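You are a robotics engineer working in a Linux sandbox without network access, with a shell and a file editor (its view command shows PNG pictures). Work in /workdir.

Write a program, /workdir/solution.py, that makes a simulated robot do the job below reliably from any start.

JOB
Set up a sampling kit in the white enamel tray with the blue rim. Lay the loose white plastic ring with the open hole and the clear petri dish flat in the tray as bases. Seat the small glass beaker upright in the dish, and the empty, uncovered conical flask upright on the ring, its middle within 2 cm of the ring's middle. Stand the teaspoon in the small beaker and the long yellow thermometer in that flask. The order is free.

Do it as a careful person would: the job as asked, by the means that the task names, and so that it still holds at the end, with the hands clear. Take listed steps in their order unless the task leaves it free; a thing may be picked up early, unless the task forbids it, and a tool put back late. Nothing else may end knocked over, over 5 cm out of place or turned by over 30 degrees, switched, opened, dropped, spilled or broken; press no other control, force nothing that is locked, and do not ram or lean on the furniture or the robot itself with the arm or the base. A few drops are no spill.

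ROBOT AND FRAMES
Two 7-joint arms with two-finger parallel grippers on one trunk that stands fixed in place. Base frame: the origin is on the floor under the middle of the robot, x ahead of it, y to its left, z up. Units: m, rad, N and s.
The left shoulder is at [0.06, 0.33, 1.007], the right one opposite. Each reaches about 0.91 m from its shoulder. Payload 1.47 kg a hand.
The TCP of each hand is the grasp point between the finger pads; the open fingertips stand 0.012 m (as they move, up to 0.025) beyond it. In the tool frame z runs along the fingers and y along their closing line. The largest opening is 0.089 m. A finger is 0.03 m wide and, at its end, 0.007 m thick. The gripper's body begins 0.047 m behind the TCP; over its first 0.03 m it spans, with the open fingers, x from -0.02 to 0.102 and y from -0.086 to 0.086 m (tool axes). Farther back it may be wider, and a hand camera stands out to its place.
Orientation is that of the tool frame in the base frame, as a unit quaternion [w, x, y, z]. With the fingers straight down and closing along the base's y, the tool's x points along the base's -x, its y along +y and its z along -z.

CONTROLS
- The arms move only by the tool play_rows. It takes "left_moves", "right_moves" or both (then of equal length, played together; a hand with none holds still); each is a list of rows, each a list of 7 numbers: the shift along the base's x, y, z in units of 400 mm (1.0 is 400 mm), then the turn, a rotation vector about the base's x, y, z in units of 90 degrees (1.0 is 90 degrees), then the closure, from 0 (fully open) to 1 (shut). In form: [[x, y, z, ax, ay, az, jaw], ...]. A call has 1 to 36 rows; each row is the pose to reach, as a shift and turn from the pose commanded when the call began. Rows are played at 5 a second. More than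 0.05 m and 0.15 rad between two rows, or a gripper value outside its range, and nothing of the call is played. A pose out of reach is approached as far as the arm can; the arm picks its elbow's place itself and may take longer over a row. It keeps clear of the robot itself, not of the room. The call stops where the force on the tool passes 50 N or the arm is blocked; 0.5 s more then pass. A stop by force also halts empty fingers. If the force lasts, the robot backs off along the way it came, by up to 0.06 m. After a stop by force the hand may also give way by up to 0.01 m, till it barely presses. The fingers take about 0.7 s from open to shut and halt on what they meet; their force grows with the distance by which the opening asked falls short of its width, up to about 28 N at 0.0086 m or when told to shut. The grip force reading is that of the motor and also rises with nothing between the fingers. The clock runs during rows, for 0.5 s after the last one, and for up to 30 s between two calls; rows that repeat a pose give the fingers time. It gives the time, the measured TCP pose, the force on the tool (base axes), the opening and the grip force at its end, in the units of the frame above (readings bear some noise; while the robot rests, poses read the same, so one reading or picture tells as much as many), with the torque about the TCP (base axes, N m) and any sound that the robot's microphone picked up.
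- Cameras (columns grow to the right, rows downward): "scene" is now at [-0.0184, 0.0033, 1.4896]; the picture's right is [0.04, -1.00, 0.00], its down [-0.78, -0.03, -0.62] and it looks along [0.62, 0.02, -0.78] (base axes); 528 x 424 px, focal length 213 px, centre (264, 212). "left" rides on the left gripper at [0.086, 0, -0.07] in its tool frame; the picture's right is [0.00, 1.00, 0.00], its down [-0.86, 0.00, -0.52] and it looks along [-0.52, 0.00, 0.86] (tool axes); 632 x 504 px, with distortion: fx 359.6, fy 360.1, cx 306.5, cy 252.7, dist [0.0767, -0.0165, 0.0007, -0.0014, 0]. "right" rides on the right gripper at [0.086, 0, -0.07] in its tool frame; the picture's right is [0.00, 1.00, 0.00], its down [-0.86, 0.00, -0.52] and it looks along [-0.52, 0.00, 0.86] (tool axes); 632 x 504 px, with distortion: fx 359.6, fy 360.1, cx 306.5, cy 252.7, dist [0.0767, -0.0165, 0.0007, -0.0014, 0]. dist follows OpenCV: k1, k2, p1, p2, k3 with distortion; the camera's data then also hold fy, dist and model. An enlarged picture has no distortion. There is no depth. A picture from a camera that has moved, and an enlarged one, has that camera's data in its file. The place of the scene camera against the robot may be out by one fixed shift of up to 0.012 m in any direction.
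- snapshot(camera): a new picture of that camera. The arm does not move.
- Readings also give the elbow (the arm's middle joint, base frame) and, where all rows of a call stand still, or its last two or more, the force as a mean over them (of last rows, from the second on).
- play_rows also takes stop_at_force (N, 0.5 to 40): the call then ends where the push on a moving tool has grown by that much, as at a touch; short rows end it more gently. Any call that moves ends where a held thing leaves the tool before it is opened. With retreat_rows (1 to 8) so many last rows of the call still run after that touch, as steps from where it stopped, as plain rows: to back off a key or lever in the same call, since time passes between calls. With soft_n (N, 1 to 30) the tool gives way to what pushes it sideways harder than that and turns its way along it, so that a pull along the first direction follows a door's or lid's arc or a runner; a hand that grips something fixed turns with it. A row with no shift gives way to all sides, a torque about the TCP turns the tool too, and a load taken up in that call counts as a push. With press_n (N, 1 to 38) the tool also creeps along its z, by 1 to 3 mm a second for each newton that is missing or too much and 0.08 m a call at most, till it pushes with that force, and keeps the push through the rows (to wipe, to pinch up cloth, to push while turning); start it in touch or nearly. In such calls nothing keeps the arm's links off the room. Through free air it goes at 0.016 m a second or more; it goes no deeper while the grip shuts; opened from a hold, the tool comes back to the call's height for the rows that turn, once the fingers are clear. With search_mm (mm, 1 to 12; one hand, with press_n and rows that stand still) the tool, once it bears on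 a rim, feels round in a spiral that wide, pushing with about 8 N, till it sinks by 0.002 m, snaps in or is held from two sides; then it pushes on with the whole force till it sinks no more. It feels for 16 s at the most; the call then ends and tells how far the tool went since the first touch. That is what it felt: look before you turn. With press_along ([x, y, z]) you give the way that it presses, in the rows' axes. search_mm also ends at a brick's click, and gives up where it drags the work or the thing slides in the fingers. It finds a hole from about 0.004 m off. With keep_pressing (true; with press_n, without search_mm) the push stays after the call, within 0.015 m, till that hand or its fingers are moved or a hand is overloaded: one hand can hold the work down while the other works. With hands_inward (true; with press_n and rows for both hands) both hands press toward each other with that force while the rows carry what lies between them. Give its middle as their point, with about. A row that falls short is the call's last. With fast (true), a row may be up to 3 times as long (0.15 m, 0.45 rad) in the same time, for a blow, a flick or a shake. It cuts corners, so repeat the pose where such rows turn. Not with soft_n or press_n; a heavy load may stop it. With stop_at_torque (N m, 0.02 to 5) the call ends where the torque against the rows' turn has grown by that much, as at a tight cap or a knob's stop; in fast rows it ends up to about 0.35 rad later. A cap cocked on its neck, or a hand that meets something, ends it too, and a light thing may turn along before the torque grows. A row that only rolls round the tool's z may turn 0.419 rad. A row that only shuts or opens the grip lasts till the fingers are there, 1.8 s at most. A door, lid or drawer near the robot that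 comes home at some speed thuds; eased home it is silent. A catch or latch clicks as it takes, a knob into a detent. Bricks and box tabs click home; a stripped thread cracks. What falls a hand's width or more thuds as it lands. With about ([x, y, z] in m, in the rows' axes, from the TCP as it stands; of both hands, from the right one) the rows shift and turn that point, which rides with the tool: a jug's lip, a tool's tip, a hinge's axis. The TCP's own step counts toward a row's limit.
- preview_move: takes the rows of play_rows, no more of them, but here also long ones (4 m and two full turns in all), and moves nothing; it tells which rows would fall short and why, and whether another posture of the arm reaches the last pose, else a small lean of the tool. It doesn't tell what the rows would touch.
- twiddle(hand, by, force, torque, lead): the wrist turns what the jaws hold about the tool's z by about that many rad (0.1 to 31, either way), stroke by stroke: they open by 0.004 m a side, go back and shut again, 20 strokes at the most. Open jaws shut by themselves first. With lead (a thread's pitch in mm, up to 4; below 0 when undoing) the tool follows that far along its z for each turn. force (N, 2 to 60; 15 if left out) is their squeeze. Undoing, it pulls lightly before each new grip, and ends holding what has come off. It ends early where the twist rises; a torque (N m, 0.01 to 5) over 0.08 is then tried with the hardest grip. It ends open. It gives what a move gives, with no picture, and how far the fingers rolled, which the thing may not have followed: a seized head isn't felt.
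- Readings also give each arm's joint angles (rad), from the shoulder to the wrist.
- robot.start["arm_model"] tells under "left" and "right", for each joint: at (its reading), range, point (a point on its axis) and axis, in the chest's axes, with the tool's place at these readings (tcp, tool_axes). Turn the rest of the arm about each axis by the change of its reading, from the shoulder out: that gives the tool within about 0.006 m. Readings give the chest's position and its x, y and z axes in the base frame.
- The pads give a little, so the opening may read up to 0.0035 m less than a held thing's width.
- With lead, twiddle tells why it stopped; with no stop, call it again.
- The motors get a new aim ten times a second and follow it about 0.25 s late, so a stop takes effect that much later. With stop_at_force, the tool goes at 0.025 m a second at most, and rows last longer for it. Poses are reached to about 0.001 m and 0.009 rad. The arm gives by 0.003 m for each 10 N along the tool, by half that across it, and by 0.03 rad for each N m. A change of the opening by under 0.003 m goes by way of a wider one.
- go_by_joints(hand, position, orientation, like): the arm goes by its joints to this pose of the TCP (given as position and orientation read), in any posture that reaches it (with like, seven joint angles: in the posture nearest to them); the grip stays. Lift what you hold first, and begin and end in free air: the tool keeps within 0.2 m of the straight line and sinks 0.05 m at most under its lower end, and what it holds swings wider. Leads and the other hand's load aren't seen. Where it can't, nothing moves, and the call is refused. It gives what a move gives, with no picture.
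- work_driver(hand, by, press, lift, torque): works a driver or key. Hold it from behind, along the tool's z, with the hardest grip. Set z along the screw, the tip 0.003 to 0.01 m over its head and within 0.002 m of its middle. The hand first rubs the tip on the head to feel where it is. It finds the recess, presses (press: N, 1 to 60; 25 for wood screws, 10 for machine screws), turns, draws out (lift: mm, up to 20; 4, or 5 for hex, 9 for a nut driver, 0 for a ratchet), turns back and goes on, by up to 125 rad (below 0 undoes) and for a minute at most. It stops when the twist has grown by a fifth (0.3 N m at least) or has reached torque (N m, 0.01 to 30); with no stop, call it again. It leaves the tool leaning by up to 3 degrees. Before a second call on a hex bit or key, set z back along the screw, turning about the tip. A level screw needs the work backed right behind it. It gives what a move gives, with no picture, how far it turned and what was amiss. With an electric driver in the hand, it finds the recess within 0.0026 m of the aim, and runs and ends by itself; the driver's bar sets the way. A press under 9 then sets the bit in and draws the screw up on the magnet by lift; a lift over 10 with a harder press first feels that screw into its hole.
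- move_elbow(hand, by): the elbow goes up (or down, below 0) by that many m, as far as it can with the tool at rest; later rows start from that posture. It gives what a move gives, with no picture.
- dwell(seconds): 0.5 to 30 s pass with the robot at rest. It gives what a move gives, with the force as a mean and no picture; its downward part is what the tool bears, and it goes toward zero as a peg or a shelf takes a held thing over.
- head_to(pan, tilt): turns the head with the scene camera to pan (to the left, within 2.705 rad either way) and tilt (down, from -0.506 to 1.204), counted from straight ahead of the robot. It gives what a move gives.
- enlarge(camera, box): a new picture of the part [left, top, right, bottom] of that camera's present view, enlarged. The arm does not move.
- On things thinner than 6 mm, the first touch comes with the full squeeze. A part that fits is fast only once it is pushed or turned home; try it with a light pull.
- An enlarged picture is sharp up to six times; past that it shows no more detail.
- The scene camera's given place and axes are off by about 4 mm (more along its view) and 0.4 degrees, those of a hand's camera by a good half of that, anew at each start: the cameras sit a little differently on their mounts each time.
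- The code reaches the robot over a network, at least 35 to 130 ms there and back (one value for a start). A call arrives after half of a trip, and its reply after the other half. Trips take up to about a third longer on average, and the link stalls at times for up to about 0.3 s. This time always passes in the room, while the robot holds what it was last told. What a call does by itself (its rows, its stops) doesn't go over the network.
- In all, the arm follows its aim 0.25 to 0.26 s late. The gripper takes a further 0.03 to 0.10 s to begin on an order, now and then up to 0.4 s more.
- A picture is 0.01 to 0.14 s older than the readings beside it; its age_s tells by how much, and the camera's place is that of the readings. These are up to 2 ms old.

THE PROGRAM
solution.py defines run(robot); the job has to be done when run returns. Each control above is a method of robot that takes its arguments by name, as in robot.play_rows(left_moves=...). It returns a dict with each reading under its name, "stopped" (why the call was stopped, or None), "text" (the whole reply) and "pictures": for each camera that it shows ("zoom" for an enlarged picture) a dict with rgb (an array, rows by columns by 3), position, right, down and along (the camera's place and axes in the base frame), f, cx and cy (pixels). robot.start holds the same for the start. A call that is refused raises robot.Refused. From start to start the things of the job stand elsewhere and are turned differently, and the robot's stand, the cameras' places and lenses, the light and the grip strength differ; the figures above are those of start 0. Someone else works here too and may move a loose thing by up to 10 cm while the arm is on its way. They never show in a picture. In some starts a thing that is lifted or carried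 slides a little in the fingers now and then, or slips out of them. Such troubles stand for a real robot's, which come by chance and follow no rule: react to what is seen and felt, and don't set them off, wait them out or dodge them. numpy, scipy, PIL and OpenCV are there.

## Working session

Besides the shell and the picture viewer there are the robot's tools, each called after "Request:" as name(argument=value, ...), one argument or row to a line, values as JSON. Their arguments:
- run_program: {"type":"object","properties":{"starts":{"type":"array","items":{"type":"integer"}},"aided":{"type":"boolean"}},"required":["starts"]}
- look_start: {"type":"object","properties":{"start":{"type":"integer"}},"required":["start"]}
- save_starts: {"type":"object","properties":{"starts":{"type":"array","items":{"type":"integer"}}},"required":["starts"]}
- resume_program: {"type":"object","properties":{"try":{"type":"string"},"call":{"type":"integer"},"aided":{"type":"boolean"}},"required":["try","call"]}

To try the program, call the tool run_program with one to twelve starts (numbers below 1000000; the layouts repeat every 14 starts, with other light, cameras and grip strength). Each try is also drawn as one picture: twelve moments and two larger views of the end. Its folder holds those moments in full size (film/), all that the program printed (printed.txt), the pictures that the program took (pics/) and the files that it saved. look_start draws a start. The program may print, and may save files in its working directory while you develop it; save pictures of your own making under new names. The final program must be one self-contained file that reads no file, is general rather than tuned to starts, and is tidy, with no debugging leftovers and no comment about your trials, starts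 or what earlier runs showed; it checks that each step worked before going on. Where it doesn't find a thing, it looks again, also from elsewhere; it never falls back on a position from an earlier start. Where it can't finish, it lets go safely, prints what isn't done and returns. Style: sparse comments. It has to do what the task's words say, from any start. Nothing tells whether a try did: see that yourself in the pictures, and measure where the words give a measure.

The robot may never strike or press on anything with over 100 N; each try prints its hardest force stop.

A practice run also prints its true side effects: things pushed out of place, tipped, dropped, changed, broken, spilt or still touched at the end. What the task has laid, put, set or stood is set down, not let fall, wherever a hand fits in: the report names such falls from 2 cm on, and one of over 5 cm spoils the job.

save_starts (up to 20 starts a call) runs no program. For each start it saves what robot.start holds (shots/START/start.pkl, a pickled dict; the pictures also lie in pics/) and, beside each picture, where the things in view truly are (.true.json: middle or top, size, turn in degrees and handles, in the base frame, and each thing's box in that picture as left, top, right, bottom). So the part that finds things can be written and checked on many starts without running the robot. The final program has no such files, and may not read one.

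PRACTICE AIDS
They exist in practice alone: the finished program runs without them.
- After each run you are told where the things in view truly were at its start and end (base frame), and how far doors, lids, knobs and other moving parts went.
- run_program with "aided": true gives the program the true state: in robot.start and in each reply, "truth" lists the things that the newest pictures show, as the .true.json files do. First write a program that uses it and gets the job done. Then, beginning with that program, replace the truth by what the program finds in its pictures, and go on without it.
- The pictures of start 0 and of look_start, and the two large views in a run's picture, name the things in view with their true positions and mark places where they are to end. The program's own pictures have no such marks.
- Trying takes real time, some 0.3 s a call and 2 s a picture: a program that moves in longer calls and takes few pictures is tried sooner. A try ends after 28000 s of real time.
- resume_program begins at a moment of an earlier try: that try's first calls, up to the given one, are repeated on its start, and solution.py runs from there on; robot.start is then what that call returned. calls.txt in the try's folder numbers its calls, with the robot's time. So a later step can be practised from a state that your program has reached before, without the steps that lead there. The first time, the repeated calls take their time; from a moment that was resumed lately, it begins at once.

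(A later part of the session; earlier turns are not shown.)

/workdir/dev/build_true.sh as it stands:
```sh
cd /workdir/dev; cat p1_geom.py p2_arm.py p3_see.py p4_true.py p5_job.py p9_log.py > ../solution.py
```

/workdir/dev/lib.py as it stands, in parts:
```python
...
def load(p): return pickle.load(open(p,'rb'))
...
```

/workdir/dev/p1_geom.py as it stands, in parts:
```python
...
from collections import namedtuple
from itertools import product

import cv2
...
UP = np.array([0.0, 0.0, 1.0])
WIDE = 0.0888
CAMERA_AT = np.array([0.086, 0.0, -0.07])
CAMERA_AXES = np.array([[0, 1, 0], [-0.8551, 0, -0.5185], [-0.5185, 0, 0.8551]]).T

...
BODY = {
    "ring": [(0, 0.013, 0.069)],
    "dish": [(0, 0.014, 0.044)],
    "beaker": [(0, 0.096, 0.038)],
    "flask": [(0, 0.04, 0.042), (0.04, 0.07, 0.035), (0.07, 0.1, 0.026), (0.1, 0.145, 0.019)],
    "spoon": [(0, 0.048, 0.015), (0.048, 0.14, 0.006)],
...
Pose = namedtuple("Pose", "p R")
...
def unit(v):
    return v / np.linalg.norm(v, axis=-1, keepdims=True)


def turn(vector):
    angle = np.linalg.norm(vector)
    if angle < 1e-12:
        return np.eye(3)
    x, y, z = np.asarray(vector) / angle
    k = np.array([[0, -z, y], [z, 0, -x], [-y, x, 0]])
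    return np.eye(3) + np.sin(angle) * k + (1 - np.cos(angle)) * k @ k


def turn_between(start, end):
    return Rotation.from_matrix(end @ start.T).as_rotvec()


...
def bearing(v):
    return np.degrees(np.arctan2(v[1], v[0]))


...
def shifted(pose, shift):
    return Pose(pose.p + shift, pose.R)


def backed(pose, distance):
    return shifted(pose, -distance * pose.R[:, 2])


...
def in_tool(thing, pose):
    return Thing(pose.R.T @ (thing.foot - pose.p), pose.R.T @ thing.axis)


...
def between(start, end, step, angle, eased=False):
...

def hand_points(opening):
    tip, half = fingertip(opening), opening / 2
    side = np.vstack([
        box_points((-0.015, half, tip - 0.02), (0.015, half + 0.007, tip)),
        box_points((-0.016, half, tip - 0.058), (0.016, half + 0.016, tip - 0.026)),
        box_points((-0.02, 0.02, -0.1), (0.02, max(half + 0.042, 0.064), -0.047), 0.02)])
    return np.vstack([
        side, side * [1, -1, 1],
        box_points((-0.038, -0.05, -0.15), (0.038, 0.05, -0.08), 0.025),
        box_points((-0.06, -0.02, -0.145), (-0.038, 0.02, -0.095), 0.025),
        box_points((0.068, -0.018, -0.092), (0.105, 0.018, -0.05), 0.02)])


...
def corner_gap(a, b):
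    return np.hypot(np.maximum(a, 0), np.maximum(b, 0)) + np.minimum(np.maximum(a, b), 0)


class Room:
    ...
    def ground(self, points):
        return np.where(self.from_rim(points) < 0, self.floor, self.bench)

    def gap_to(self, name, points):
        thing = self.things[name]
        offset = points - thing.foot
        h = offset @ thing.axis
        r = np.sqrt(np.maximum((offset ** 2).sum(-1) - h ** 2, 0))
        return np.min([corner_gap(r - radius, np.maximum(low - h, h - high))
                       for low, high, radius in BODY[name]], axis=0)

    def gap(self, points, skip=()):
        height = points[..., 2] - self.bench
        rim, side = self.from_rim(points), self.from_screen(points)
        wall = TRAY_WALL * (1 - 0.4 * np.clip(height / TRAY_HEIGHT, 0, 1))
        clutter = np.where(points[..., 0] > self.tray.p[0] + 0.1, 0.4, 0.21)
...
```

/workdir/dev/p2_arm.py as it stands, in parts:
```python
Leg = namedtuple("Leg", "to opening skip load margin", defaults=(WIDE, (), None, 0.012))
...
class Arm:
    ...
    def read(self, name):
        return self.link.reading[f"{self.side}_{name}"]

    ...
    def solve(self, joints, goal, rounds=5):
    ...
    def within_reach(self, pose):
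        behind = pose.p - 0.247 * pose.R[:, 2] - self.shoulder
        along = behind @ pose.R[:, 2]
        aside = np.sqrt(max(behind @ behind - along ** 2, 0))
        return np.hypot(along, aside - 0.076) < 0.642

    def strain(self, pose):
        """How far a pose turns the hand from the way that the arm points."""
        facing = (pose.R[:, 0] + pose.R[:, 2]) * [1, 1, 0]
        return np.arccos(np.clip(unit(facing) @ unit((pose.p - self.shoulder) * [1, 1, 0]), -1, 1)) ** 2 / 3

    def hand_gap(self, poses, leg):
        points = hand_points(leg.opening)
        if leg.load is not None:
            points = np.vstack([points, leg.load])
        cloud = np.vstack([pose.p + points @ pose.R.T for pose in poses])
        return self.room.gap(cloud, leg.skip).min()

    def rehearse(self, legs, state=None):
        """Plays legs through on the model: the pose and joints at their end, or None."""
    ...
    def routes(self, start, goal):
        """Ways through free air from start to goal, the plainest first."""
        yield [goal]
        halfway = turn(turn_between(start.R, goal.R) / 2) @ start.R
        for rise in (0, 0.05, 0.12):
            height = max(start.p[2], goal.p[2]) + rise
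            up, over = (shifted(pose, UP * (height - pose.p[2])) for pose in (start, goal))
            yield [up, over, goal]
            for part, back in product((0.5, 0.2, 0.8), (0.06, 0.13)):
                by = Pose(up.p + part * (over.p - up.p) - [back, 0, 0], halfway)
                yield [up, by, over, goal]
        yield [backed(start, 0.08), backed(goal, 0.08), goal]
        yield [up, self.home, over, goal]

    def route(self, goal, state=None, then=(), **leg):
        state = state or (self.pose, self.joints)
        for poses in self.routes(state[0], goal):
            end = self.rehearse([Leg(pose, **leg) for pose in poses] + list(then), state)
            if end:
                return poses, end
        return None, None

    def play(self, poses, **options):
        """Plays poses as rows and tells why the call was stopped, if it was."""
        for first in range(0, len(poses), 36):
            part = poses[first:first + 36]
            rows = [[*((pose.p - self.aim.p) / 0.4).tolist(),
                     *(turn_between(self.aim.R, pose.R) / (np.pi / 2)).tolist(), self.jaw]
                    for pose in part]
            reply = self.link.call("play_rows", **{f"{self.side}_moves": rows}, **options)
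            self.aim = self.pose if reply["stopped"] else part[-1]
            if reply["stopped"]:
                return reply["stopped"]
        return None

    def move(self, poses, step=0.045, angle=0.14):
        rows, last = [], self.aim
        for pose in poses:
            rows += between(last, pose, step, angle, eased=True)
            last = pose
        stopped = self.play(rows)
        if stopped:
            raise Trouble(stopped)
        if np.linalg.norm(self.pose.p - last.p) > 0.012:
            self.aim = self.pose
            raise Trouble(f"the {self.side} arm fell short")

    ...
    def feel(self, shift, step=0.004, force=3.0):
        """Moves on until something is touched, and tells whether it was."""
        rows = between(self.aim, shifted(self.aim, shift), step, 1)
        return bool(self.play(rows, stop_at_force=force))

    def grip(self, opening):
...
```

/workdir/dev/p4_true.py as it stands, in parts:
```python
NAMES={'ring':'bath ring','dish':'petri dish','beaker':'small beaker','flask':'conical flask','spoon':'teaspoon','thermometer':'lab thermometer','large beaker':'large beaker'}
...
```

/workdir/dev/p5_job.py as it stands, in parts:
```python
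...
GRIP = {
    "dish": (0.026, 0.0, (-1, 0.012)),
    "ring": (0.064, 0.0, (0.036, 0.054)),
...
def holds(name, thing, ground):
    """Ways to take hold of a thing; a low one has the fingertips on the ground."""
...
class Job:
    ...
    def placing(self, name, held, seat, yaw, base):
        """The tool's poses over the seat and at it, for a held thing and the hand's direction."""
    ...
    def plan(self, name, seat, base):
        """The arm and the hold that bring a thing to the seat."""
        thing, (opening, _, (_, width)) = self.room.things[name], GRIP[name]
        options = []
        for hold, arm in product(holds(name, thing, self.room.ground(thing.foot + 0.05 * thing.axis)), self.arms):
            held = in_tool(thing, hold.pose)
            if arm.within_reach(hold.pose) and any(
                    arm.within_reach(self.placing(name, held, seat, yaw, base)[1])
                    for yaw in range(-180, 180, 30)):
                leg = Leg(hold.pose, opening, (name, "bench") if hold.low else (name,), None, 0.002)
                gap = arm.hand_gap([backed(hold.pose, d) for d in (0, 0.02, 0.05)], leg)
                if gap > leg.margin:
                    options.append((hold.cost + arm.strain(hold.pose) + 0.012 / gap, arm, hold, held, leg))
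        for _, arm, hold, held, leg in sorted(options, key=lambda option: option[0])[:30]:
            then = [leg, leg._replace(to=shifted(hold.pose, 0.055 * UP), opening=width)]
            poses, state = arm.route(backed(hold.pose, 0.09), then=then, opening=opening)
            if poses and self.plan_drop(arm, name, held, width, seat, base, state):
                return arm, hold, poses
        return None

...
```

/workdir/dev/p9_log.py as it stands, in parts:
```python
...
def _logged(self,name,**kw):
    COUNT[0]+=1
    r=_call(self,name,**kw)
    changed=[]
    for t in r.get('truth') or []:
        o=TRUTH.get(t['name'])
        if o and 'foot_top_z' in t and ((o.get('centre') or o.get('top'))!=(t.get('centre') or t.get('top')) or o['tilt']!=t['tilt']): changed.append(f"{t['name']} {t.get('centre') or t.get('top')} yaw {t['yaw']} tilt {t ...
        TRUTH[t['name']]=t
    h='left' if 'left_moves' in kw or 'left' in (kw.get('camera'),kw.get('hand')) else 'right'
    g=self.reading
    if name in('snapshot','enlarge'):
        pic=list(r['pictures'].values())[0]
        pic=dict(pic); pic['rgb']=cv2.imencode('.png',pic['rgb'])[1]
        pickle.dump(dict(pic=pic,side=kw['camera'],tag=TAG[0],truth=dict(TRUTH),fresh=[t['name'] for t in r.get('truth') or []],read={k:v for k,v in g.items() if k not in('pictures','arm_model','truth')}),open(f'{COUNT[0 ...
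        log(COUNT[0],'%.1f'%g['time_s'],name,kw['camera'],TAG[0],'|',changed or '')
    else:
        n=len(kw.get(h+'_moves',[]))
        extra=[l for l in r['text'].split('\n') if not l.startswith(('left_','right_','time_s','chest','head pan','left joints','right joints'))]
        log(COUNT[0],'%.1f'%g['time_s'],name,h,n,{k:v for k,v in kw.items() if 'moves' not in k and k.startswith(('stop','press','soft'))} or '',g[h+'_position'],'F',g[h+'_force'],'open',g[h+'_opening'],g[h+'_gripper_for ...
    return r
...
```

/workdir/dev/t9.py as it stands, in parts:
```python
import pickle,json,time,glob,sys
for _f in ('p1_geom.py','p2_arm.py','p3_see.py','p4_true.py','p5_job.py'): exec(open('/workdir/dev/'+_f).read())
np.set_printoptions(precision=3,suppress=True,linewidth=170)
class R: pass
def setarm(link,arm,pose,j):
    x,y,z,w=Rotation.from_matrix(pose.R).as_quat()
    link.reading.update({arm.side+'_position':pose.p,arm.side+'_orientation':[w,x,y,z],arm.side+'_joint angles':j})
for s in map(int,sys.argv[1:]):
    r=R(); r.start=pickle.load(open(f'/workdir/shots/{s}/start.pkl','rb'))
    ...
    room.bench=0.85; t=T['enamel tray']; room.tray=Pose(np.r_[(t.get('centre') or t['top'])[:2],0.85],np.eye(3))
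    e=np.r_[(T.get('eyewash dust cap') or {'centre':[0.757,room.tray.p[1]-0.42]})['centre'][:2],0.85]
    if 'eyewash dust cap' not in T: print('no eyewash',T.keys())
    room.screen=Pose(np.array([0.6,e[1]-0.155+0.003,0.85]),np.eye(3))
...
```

```bash
cd /workdir/dev; python - <<'E'
s=open('p1_geom.py').read()
s=s.replace("from itertools import product\n","from functools import lru_cache\nfrom itertools import product\n")
s=s.replace('''    angle = np.linalg.norm(vector)
    if angle < 1e-12:
        return np.eye(3)
    x, y, z = np.asarray(vector) / angle
    k = np.array([[0, -z, y], [z, 0, -x], [-y, x, 0]])
    return np.eye(3) + np.sin(angle) * k + (1 - np.cos(angle)) * k @ k
''','''    return cv2.Rodrigues(np.asarray(vector, float))[0]
''')
s=s.replace("    return Rotation.from_matrix(end @ start.T).as_rotvec()","    return cv2.Rodrigues(end @ start.T)[0].ravel()")
s=s.replace("def hand_points(opening):","@lru_cache(64)\ndef hand_points(opening):")
s=s.replace('''    return np.hypot(np.maximum(a, 0), np.maximum(b, 0)) + np.minimum(np.maximum(a, b), 0)''','''    return np.sqrt(np.maximum(a, 0) ** 2 + np.maximum(b, 0) ** 2) + np.minimum(np.maximum(a, b), 0)''')
s=s.replace('''        offset = points - thing.foot
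        h = offset @ thing.axis
        r = np.sqrt(np.maximum((offset ** 2).sum(-1) - h ** 2, 0))
        return np.min([corner_gap(r - radius, np.maximum(low - h, h - high))
                       for low, high, radius in BODY[name]], axis=0)
''','''        offset = points - thing.foot
        h = offset @ thing.axis
        r = np.sqrt(np.maximum(np.einsum("ij,ij->i", offset, offset) - h ** 2, 0))
        gaps = np.full(len(points), FAR)
        near = (r < 0.08 + FAR) & (h < BODY[name][-1][1] + FAR)
        r, h = r[near], h[near]
        gaps[near] = np.min([corner_gap(r - radius, np.maximum(low - h, h - high))
                             for low, high, radius in BODY[name]], axis=0)
        return gaps
''')
s=s.replace("WIDE = 0.0888\n","WIDE = 0.0888\nFAR = 0.11\n")
open('p1_geom.py','w').write(s)
s=open('p2_arm.py').read()
a=s.index("        yield [goal]\n"); b=s.index("    def play(self")
s=s[:a]+'''        halfway = turn(turn_between(start.R, goal.R) / 2) @ start.R
        yield [goal]
        for rise in (0.0, 0.05, 0.1, 0.17):
            first = [shifted(start, rise * UP)] if rise else []
            height = max(start.p[2] + rise, goal.p[2])
            last = [shifted(goal, (height - goal.p[2]) * UP), goal]
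            if rise:
                yield first + [goal]
                yield first + last
            for part, back in product((0.5, 0.2, 0.8), (0.06, 0.13)):
                by = start.p + rise * UP + part * (last[0].p - start.p - rise * UP) - [back, 0, 0]
                yield first + [Pose(by, halfway)] + last
        yield [backed(start, 0.08), backed(goal, 0.08), goal]
        yield [backed(start, 0.08), self.home, backed(goal, 0.08), goal]

    def route(self, goal, state=None, then=(), **leg):
        """The first clear way to a goal from which further legs can be played, and their end."""
        state = state or (self.pose, self.joints)
        joints = state[1]
        for pose in between(state[0], goal, 0.08, 0.3):
            joints = self.solve(joints, pose, 3)[0]
        if self.rehearse([Leg(goal, **leg), *then], (goal, joints)):
            for poses in self.routes(state[0], goal):
                end = self.rehearse([Leg(pose, **leg) for pose in poses] + list(then), state)
                if end:
                    return poses, end
        return None, None

'''+s[b:]
s=s.replace("points = hand_points(leg.opening)","points = hand_points(round(leg.opening, 3))")
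s=s.replace('''        for pose in poses:
            rows += between(last, pose, step, angle, eased=True)
            last = pose
''','''        for pose in poses:
            rows += between(last, pose, step, angle, eased=True)
            last = pose
''')
open('p2_arm.py','w').write(s)
s=open('p5_job.py').read()
s=s.replace('''        for hold, arm in product(holds(name, thing, self.room.ground(thing.foot + 0.05 * thing.axis)), self.arms):
            held = in_tool(thing, hold.pose)
            if arm.within_reach(hold.pose) and any(
                    arm.within_reach(self.placing(name, held, seat, yaw, base)[1])
                    for yaw in range(-180, 180, 30)):
''','''        for hold, arm in product(holds(name, thing, self.room.ground(thing.foot + 0.05 * thing.axis)), self.arms):
            held = in_tool(thing, hold.pose)
            if arm.within_reach(hold.pose) and arm.strain(hold.pose) < 2 and any(
                    arm.within_reach(self.placing(name, held, seat, bearing(seat - arm.shoulder) + off, base)[1])
                    for off in (0, 90, -90)):
''')
open('p5_job.py','w').write(s)
s=open('t9.py').read()
s=s.replace("""(T.get('eyewash dust cap') or {'centre':[0.757,room.tray.p[1]-0.42]})['centre'][:2],0.85]
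    if 'eyewash dust cap' not in T: print('no eyewash',T.keys())""","""EW[s],0.85]""")
s=s.replace("class R: pass","""class R: pass
EW={7:[.757,-.155],11:[.757,-.105],12:[.757,-.155],10:[.757,-.055]}
for r in glob.glob('/workdir/runs/00[45]_*'):
    t=pickle.load(open(r+'/r2.pkl','rb'))['truth']; EW[int(r.split('start')[1])%14]=t.get('eyewash dust cap',{'centre':[0.757,-.1]})['centre'][:2]
EW.setdefault(6,[.757,-.055]);EW.setdefault(9,[.807,-.105])""")
open('t9.py','w').write(s)
E
(timeout 570 python t9.py 0 1 2 3 4 5 6 > o1.txt 2>&1 & timeout 570 python t9.py 7 8 9 10 11 12 13 > o2.txt 2>&1; wait); cat o1.txt o2.txt
```

```text
0:  | dish l y-15 t0>-15 n1 | beake l y-60 t15>-45 n1 | spoon r y0 t0>45 n3 z+0.13 | ring l y-45 t0>-45 n1 | flask r y15 t65>15 n1 | therm l y-90 t0>-60 n4 z+0.10 7s
1:  | dish l y0 t8>0 n1 | beake l y-75 t15>-30 n1 | spoon l y-0 t0>-30 n3 z+0.13 | ring r y30 t0>-45 n1 | flask l y-45 t50>-45 n1 | therm l y-90 t0>-45 n4 z+0.05 7s
2:  | dish l y-15 t0>-15 n1 | beake l y-60 t15>-45 n1 | spoon r y-0 t0>45 n3 z+0.13 | ring l y-60 t0>-45 n1 | flask l y-45 t50>-45 n1 | therm l y-90 t0>-60 n4 z+0.10 6s
3:  | dish l y-30 t0>-15 n1 | beake l y-75 t15>-30 n1 | spoon l y-0 t0>-30 n3 z+0.13 | ring r y30 t0>135 n1 | flask r y30 t50>30 n1 | therm l y-90 t0>-45 n4 z+0.05 6s
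4:  | dish l y-60 t0>-60 n1 | beake l y-75 t15>-60 n1 | spoon r y-0 t0>45 n3 z+0.13 | ring l y-60 t0>-45 n1 | flask l y-75 t50>-75 n1 | therm l y-90 t0>-75 n2 z+0.05 6s
5:  | dish l y-60 t0>-30 n1 | beake l y-90 t30>-45 n1 | spoon r y-0 t0>45 n3 z+0.13 | ring l y-60 t0>-45 n1 | flask l y-45 t50>-30 n1 | therm l y-90 t0>-60 n4 z+0.10 6s
6:  | dish l y-60 t0>-15 n1 | beake l y-90 t15>-30 n1 | spoon r y0 t15>45 n3 z+0.13 | ring l y-45 t0>-45 n1 | flask l y-75 t50>-45 n1 | therm l y-90 t0>-60 n4 z+0.10 7s
7:  | dish l y-30 t0>-30 n1 | beake l y-60 t15>-45 n1 | spoon r y-0 t0>45 n3 z+0.13 | ring l y-60 t0>-45 n1 | flask l y-60 t50>-60 n1 | therm l y-90 t0>-60 n4 z+0.10 7s
8:  | dish l y-30 t0>-30 n1 | beake l y-75 t15>-45 n1 | spoon r y-0 t0>45 n3 z+0.13 | ring l y-60 t0>-45 n1 | flask r y0 t50>15 n1 | therm l y-90 t0>-60 n4 z+0.10 8s
9:  | dish l y-45 t0>-15 n1 | beake l y-90 t15>-30 n1 | spoon l y-0 t0>-30 n3 z+0.13 | ring l y-45 t0>-45 n1 | flask l y-45 t50>-45 n1 | therm l y-90 t0>-45 n4 z+0.05 7s
10:  | dish l y-45 t0>-45 n1 | beake l y-90 t15>-45 n1 | spoon r y-0 t0>45 n3 z+0.13 | ring l y-45 t0>-45 n1 | flask l y-60 t50>-60 n1 | therm l y-90 t0>-60 n4 z+0.10 6s
11:  | dish l y-75 t0>-30 n1 | beake l y-75 t15>-45 n1 | spoon r y-0 t0>45 n3 z+0.13 | ring l y-60 t0>-45 n1 | flask l y-60 t50>-60 n1 | therm l y-90 t0>-75 n2 z+0.05 6s
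12:  | dish l y-15 t0>-15 n1 | beake l y-75 t15>-45 n1 | spoon r y-0 t0>45 n3 z+0.13 | ring l y-45 t0>-45 n1 | flask l y-15 t50>-30 n4 z+0.05 | therm l y-90 t0>-60 n4 z+0.10 7s
13:  | dish l y-15 t0>-15 n1 | beake l y-90 t15>-45 n1 | spoon r y-0 t0>45 n3 z+0.13 | ring l y-45 t0>-45 n1 | flask l y-30 t50>-30 n3 z+0.01 | therm l y-90 t0>-45 n4 z+0.10 7s
```

```bash
cd /workdir/dev; sh build_true.sh
```

```text
(no output)
```

Request:
run_program(
  starts=[0,1,3,4],
  aided=true,
)

```text
start 0: the program ran to its end; ended at 47 s after 19 calls; force stops 0; side effects: spare dish is still touched; picture: runs/006_start0/film.png
truly, at the start (base frame, m): bath ring middle [0.44, -0.015, 0.856], turned -180.0 degrees; enamel tray top [0.501, 0.26, 0.853], turned -180.0 degrees; petri dish middle [0.575, -0.007, 0.857], turned -166.0 degrees; small beaker middle [0.444, -0.201, 0.898], turned 83.0 degrees; conical flask middle [0.688, -0.168, 0.922], turned -115.0 degrees; teaspoon middle [0.448, 0.14, 0.861], turned -180.0 degrees; lab thermometer middle [0.59, 0.265, 0.859], turned -90.0 degrees
truly, at the end (base frame, m): bath ring middle [0.44, -0.015, 0.856], turned -180.0 degrees; enamel tray top [0.501, 0.26, 0.853], turned -180.0 degrees; petri dish middle [0.575, -0.007, 0.857], turned -166.0 degrees; small beaker middle [0.444, -0.201, 0.898], turned 83.0 degrees; conical flask middle [0.688, -0.168, 0.922], turned -115.0 degrees; teaspoon middle [0.448, 0.14, 0.861], turned -180.0 degrees; lab thermometer middle [0.59, 0.265, 0.859], turned -90.0 degrees; paper cover middle [0.405, -0.604, 1.013], turned -177.0 degrees; eyewash lever middle [0.738, -0.123, 1.002], turned to 0.0 degrees (shut 0.0, open 16.0); large beaker middle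 [0.75, 0.108, 0.95], turned -168.0 degrees; paper cover middle [0.524, -0.525, 1.009], turned -157.0 degrees; paper cover middle [0.521, -0.655, 1.009], turned -155.0 degrees; eyewash dust cap middle [0.757, -0.155, 1.102], turned to -0.0 degrees (shut 0.0, open 110.0); enamel tray middle [0.501, 0.26, 0.868], turned -180.0 degrees; large wort flask middle [0.405, -0.604, 0.938], turned -177.0 degrees; large water flask middle [0.524, -0.525, 0.938], turned -157.0 degrees
truly, parts that move: eyewash dust cap turns from 0 (shut) to 110 (open) degrees: -0 at the start, -0 to -0 on the way, -0 at the end; eyewash lever turns from 0 (shut) to 16 (open) degrees: 0 at the start, 0 to 0 on the way, 0 at the end; soap pump slides from 0 (shut) to 13 (open) mm: -0 at the start, -0 to -0 on the way, -0 at the end
solution.py:134: RuntimeWarning: invalid value encountered in sqrt
  return np.sqrt(0.055 ** 2 - (opening / 2 - 0.009) ** 2) - 0.030
EXC ValueError('cannot convert float NaN to integer')
calls 19 cpu 4

start 1: the program ran to its end; ended at 48 s after 20 calls; force stops 0; side effects: spare dish is still touched; picture: runs/006_start1/film.png
truly, at the start (base frame, m): bath ring middle [0.429, -0.065, 0.856], turned 177.0 degrees; enamel tray top [0.551, 0.315, 0.853], turned 180.0 degrees; petri dish middle [0.584, -0.184, 0.857], turned 76.0 degrees; small beaker middle [0.414, -0.233, 0.898], turned 179.0 degrees; conical flask middle [0.705, -0.233, 0.922], turned -164.0 degrees; teaspoon middle [0.498, 0.195, 0.861], turned 180.0 degrees; lab thermometer middle [0.64, 0.32, 0.859], turned -90.0 degrees
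truly, at the end (base frame, m): bath ring middle [0.429, -0.065, 0.856], turned 177.0 degrees; petri dish middle [0.584, -0.184, 0.857], turned 76.0 degrees; small beaker middle [0.414, -0.233, 0.898], turned 179.0 degrees; conical flask middle [0.705, -0.233, 0.922], turned -164.0 degrees; teaspoon middle [0.498, 0.195, 0.861], turned 180.0 degrees; lab thermometer middle [0.64, 0.32, 0.859], turned -90.0 degrees; paper cover middle [0.454, -0.604, 1.013], turned -177.0 degrees; eyewash lever middle [0.788, -0.124, 1.002], turned to 0.0 degrees (shut 0.0, open 16.0); paper cover middle [0.574, -0.525, 1.009], turned -157.0 degrees; eyewash dust cap middle [0.807, -0.155, 1.102], turned to -0.0 degrees (shut 0.0, open 110.0); paper cover middle [0.571, -0.655, 1.009], turned -156.0 degrees; large wort flask middle [0.454, -0.604, 0.938], turned -177.0 degrees; large water flask middle [0.574, -0.525, 0.938], turned -157.0 degrees; large beaker middle [0.8, 0.163, 0.95], turned -168.0 degrees; measuring cylinder middle [0.803, -0.43, 1.026], turned -138.0 degrees; soap bottle middle [0.959, -0.206, 0.915], turned -153.0 degrees
truly, parts that move: eyewash lever turns from 0 (shut) to 16 (open) degrees: 0 at the start, 0 to 0 on the way, 0 at the end; eyewash dust cap turns from 0 (shut) to 110 (open) degrees: -0 at the start, -0 to -0 on the way, -0 at the end
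solution.py:134: RuntimeWarning: invalid value encountered in sqrt
  return np.sqrt(0.055 ** 2 - (opening / 2 - 0.009) ** 2) - 0.030
EXC ValueError('cannot convert float NaN to integer')
calls 20 cpu 4

start 3: the program ran to its end; ended at 47 s after 20 calls; force stops 0; side effects: spare dish is still touched; picture: runs/006_start3/film.png
truly, at the start (base frame, m): bath ring middle [0.56, -0.168, 0.856], turned 85.0 degrees; enamel tray top [0.551, 0.3, 0.853], turned 180.0 degrees; petri dish middle [0.642, 0.025, 0.857], turned -67.0 degrees; small beaker middle [0.417, -0.256, 0.898], turned -104.0 degrees; conical flask middle [0.745, -0.205, 0.922], turned 108.0 degrees; teaspoon middle [0.498, 0.18, 0.861], turned 180.0 degrees; lab thermometer middle [0.64, 0.305, 0.859], turned -90.0 degrees; enamel tray middle [0.551, 0.3, 0.868], turned 180.0 degrees
truly, at the end (base frame, m): bath ring middle [0.56, -0.168, 0.856], turned 85.0 degrees; enamel tray top [0.551, 0.3, 0.853], turned 180.0 degrees; petri dish middle [0.642, 0.025, 0.857], turned -67.0 degrees; small beaker middle [0.417, -0.256, 0.898], turned -104.0 degrees; conical flask middle [0.745, -0.205, 0.922], turned 108.0 degrees; teaspoon middle [0.498, 0.18, 0.861], turned 180.0 degrees; lab thermometer middle [0.64, 0.305, 0.859], turned -90.0 degrees; eyewash lever middle [0.788, -0.124, 1.002], turned to 0.0 degrees (shut 0.0, open 16.0); paper cover middle [0.454, -0.604, 1.013], turned -177.0 degrees; large beaker middle [0.8, 0.148, 0.95], turned -168.0 degrees; paper cover middle [0.574, -0.525, 1.009], turned -157.0 degrees; enamel tray middle [0.551, 0.3, 0.868], turned 180.0 degrees; paper cover middle [0.571, -0.655, 1.009], turned -156.0 degrees; eyewash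 dust cap middle [0.807, -0.155, 1.102], turned to -0.0 degrees (shut 0.0, open 110.0); large wort flask middle [0.454, -0.604, 0.938], turned -177.0 degrees; large water flask middle [0.574, -0.525, 0.938], turned -157.0 degrees
truly, parts that move: eyewash dust cap turns from 0 (shut) to 110 (open) degrees: -0 at the start, -0 to -0 on the way, -0 at the end; eyewash lever turns from 0 (shut) to 16 (open) degrees: 0 at the start, 0 to 0 on the way, 0 at the end
solution.py:134: RuntimeWarning: invalid value encountered in sqrt
  return np.sqrt(0.055 ** 2 - (opening / 2 - 0.009) ** 2) - 0.030
EXC ValueError('cannot convert float NaN to integer')
calls 20 cpu 4

start 4: the program ran to its end; ended at 48 s after 20 calls; force stops 0; side effects: spare dish is still touched; picture: runs/006_start4/film.png
truly, at the start (base frame, m): bath ring middle [0.408, -0.11, 0.856], turned 180.0 degrees; enamel tray top [0.469, 0.165, 0.853], turned 180.0 degrees; petri dish middle [0.554, -0.115, 0.857], turned -164.0 degrees; small beaker middle [0.385, -0.255, 0.898], turned -136.0 degrees; conical flask middle [0.598, -0.256, 0.922], turned -70.0 degrees; teaspoon middle [0.416, 0.045, 0.861], turned 180.0 degrees; lab thermometer middle [0.558, 0.17, 0.859], turned -90.0 degrees; enamel tray middle [0.469, 0.165, 0.868], turned 180.0 degrees; large beaker middle [0.718, 0.013, 0.95], turned -168.0 degrees
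truly, at the end (base frame, m): bath ring middle [0.408, -0.11, 0.856], turned 180.0 degrees; enamel tray top [0.469, 0.165, 0.853], turned 180.0 degrees; petri dish middle [0.554, -0.115, 0.857], turned -164.0 degrees; small beaker middle [0.385, -0.255, 0.898], turned -136.0 degrees; conical flask middle [0.598, -0.256, 0.922], turned -70.0 degrees; teaspoon middle [0.416, 0.045, 0.861], turned 180.0 degrees; lab thermometer middle [0.558, 0.17, 0.859], turned -90.0 degrees; large beaker middle [0.718, 0.013, 0.95], turned -168.0 degrees; paper cover middle [0.404, -0.604, 1.013], turned -177.0 degrees; paper cover middle [0.524, -0.525, 1.009], turned -157.0 degrees; eyewash dust cap middle [0.757, -0.155, 1.102], turned to -0.0 degrees (shut 0.0, open 110.0); enamel tray middle [0.469, 0.165, 0.868], turned 180.0 degrees; paper cover middle [0.521, -0.655, 1.009], turned -156.0 degrees; large wort flask middle [0.404, -0.604, 0.938], turned -177.0 degrees; soap bottle middle [0.909, -0.206, 0.915], turned -153.0 degrees; large water flask middle [0.524, -0.525, 0.938], turned -157.0 degrees
truly, parts that move: eyewash dust cap turns from 0 (shut) to 110 (open) degrees: -0 at the start, -0 to -0 on the way, -0 at the end; eyewash lever turns from 0 (shut) to 16 (open) degrees: 0 at the start, 0 to 0 on the way, 0 at the end; soap pump slides from 0 (shut) to 13 (open) mm: -0 at the start, -0 to -0 on the way, -0 at the end
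solution.py:134: RuntimeWarning: invalid value encountered in sqrt
  return np.sqrt(0.055 ** 2 - (opening / 2 - 0.009) ** 2) - 0.030
EXC ValueError('cannot convert float NaN to integer')
calls 20 cpu 4
```

```bash
cd /workdir; cut -c1-330 runs/006_start0/log.txt | tail -32
```

```text
again dish moved [0. 0. 0.]
15 40.3 play_rows left 1  [0.5638, -0.049, 0.9359] F [1.1, -0.4, 0.0] open 0.0256 0.1 J [0.3, 0.6, 0.5, 1.3, -0.3, 1.3, 0.6]   ['paper cover [0.405, -0.604, 1.013] yaw -177.0 tilt 0 z [0.986, 1.04]', 'paper cover [0.524, -0.525, 1.009] yaw -157.0 tilt 0 z [0.986, 1.032]', 'paper cover [0.521, -0.655, 1.009] yaw -155.0 tilt 0 z [
16 42.0 play_rows left 2  [0.5644, -0.048, 0.9342] F [0.3, 0.7, 1.1] open 0.0256 0.1 J [0.3, 0.6, 0.5, 1.3, -0.3, 1.3, 0.6]   ['paper cover [0.405, -0.604, 1.013] yaw -177.0 tilt 0 z [0.986, 1.04]', 'paper cover [0.524, -0.525, 1.009] yaw -157.0 tilt 0 z [0.986, 1.032]', 'paper cover [0.521, -0.655, 1.009] yaw -155.0 tilt 0 z [0
17 44.8 play_rows left 11 {'stop_at_force': 3.0} [0.5639, -0.0468, 0.882] F [-0.9, 0.5, -0.3] open 0.0256 0.0 J [0.3, 0.7, 0.5, 1.4, -0.3, 1.1, 0.6]   ['paper cover [0.405, -0.604, 1.013] yaw -177.0 tilt 0 z [0.986, 1.04]', 'paper cover [0.524, -0.525, 1.009] yaw -157.0 tilt 0 z [0.986, 1.032]', 'paper cover [0.521, -0.655, 1.00
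18 44.8 snapshot left at dish | ['paper cover [0.405, -0.604, 1.013] yaw -177.0 tilt 0 z [0.986, 1.04]', 'paper cover [0.524, -0.525, 1.009] yaw -157.0 tilt 0 z [0.986, 1.032]', 'paper cover [0.521, -0.655, 1.009] yaw -155.0 tilt 0 z [0.986, 1.032]', 'enamel tray [0.501, 0.26, 0.868] yaw -180.0 tilt 0 z [0.85, 0.886]']
19 46.8 play_rows left 17 {'stop_at_force': 3.0} [0.5644, -0.0476, 0.8789] F [0.4, -0.6, 0.1] open 0.0256 0.0 J [0.3, 0.7, 0.5, 1.4, -0.3, 1.1, 0.6] STOP stopped in row 7 (left hand): the force on the tool changed by as much as was asked; the commanded pose now lies on the row's line, as far along as the tool got ["stopped in ro
Traceback (most recent call last):
  File "solution.py", line 1119, in run
    try: _run(robot)
         ~~~~^^^^^^^
  File "solution.py", line 1086, in run
    Job(Link(robot)).work()
    ~~~~~~~~~~~~~~~~~~~~~^^
  File "solution.py", line 1081, in work
    self.step(left[0])
    ~~~~~~~~~^^^^^^^^^
  File "solution.py", line 1068, in step
    if self.transfer(name, self.seat(name), BASE.get(name)):
       ~~~~~~~~~~~~~^^^^^^^^^^^^^^^^^^^^^^^^^^^^^^^^^^^^^^^
  File "solution.py", line 1060, in transfer
    held, width = self.take(arm, name, hold)
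                  ~~~~~~~~~^^^^^^^^^^^^^^^^^
  File "solution.py", line 1008, in take
    arm.move([shifted(arm.aim, (0.001 + fingertip((least + most) / 2) - fingertip(opening)) * UP)])
    ~~~~~~~~^^^^^^^^^^^^^^^^^^^^^^^^^^^^^^^^^^^^^^^^^^^^^^^^^^^^^^^^^^^^^^^^^^^^^^^^^^^^^^^^^^^^^^^
  File "solution.py", line 388, in move
    rows += between(last, pose, step, angle, eased=True)
            ~~~~~~~^^^^^^^^^^^^^^^^^^^^^^^^^^^^^^^^^^^^^
  File "solution.py", line 120, in between
    count = int(np.ceil(count * (1.35 if eased else 1)))
ValueError: cannot convert float NaN to integer
```

```bash
cd /workdir/dev; python - <<'E'
s=open('p5_job.py').read()
s=s.replace('"dish": (0.026, 0.0, (-1, 0.012)),','"dish": (0.026, 0.0, (-0.001, 0.012)),')
open('p5_job.py','w').write(s)
s=open('p2_arm.py').read()
s=s.replace('''        rows = between(self.aim, shifted(self.aim, shift), step, 1)
        return bool(self.play(rows, stop_at_force=force))
''','''        start, way = self.aim, unit(shift)
        stopped = self.play(between(start, shifted(start, shift), step, 1), stop_at_force=force)
        if stopped:
            self.aim = shifted(start, (self.pose.p - start.p) @ way * way)
        return bool(stopped)
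''')
open('p2_arm.py','w').write(s)
s=open('p9_log.py').read()
s=s.replace("if o and 'foot_top_z' in t and","if o and t['name'] in NAMES.values() and 'foot_top_z' in t and")
s=s.replace("'left joints','right joints'))]","'left joints','right joints','stopped in'))]")
s=s.replace("'STOP '+r['stopped'] if","'STOP '+r['stopped'].replace('the force on the tool changed by as much as was asked','touch').replace(\"; the commanded pose now lies on the row's line, as far along as the tool got\",'') if")
open('p9_log.py','w').write(s)
E
sh build_true.sh
```

```text
(no output)
```

Request:
run_program(
  starts=[0,1],
  aided=true,
)

```text
start 0: the program ran to its end; ended at 229 s after 130 calls; force stops 0; side effects: none; picture: runs/007_start0/film.png
truly, at the start (base frame, m): bath ring middle [0.44, -0.015, 0.856], turned -180.0 degrees; enamel tray top [0.501, 0.26, 0.853], turned -180.0 degrees; petri dish middle [0.575, -0.007, 0.857], turned -166.0 degrees; small beaker middle [0.444, -0.201, 0.898], turned 83.0 degrees; conical flask middle [0.688, -0.168, 0.922], turned -115.0 degrees; teaspoon middle [0.448, 0.14, 0.861], turned -180.0 degrees; lab thermometer middle [0.59, 0.265, 0.859], turned -90.0 degrees
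truly, at the end (base frame, m): bath ring middle [0.471, 0.179, 0.86], turned 180.0 degrees; enamel tray top [0.501, 0.26, 0.853], turned -180.0 degrees; petri dish middle [0.472, 0.356, 0.861], turned -166.0 degrees; small beaker middle [0.471, 0.356, 0.906], turned 98.0 degrees; conical flask middle [0.471, 0.179, 0.939], turned -115.0 degrees; teaspoon middle [0.487, 0.37, 0.929], turned -108.0 degrees; lab thermometer middle [0.59, 0.265, 0.859], turned -90.0 degrees; enamel tray middle [0.501, 0.26, 0.868], turned -180.0 degrees; large beaker middle [0.75, 0.108, 0.95], turned -168.0 degrees; eyewash lever middle [0.738, -0.123, 1.002], turned to 0.0 degrees (shut 0.0, open 16.0)
truly, parts that move: eyewash dust cap turns from 0 (shut) to 110 (open) degrees: -0 at the start, -0 to -0 on the way, -0 at the end; eyewash lever turns from 0 (shut) to 16 (open) degrees: 0 at the start, 0 to 0 on the way, 0 at the end; soap pump slides from 0 (shut) to 13 (open) mm: -0 at the start, -0 to -0 on the way, -0 at the end; tools drawer slides from 0 (shut) to 360 (open) mm: 0 at the start, 0 to 0 on the way, 0 at the end
EXC Trouble('no clear way for the right arm')
calls 130 cpu 11

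start 1: the program ran to its end; ended at 128 s after 70 calls; force stops 0; side effects: none; picture: runs/007_start1/film.png
truly, at the start (base frame, m): bath ring middle [0.429, -0.065, 0.856], turned 177.0 degrees; enamel tray top [0.551, 0.315, 0.853], turned 180.0 degrees; petri dish middle [0.584, -0.184, 0.857], turned 76.0 degrees; small beaker middle [0.414, -0.233, 0.898], turned 179.0 degrees; conical flask middle [0.705, -0.233, 0.922], turned -164.0 degrees; teaspoon middle [0.498, 0.195, 0.861], turned 180.0 degrees; lab thermometer middle [0.64, 0.32, 0.859], turned -90.0 degrees
truly, at the end (base frame, m): bath ring middle [0.429, -0.065, 0.856], turned 177.0 degrees; enamel tray top [0.551, 0.315, 0.853], turned 180.0 degrees; petri dish middle [0.522, 0.409, 0.861], turned 80.0 degrees; small beaker middle [0.524, 0.411, 0.906], turned -136.0 degrees; conical flask middle [0.705, -0.233, 0.922], turned -164.0 degrees; teaspoon middle [0.534, 0.269, 0.861], turned 148.0 degrees; lab thermometer middle [0.64, 0.32, 0.859], turned -90.0 degrees; enamel tray middle [0.551, 0.315, 0.868], turned 180.0 degrees; paper cover middle [0.454, -0.604, 1.013], turned -177.0 degrees; large beaker middle [0.8, 0.163, 0.95], turned -168.0 degrees; paper cover middle [0.574, -0.525, 1.009], turned -157.0 degrees; paper cover middle [0.571, -0.655, 1.009], turned -156.0 degrees; large wort flask middle [0.454, -0.604, 0.938], turned -177.0 degrees; large water flask middle [0.574, -0.525, 0.938], turned -157.0 degrees; paper cover middle [0.677, -0.525, 0.98], turned -177.0 degrees; paper cover middle [0.572, -0.77, 1.01], turned -177.0 degrees
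truly, parts that move: eyewash lever turns from 0 (shut) to 16 (open) degrees: 0 at the start, 0 to 0 on the way, 0 at the end; eyewash dust cap turns from 0 (shut) to 110 (open) degrees: -0 at the start, -0 to -0 on the way, -0 at the end; tools drawer slides from 0 (shut) to 360 (open) mm: 0 at the start, 0 to 0 on the way, 0 at the end; first bench drawer slides from 0 (shut) to 360 (open) mm: 68 at the start, 68 to 68 on the way, 68 at the end
EXC Trouble('the spoon was missed')
calls 70 cpu 8
```

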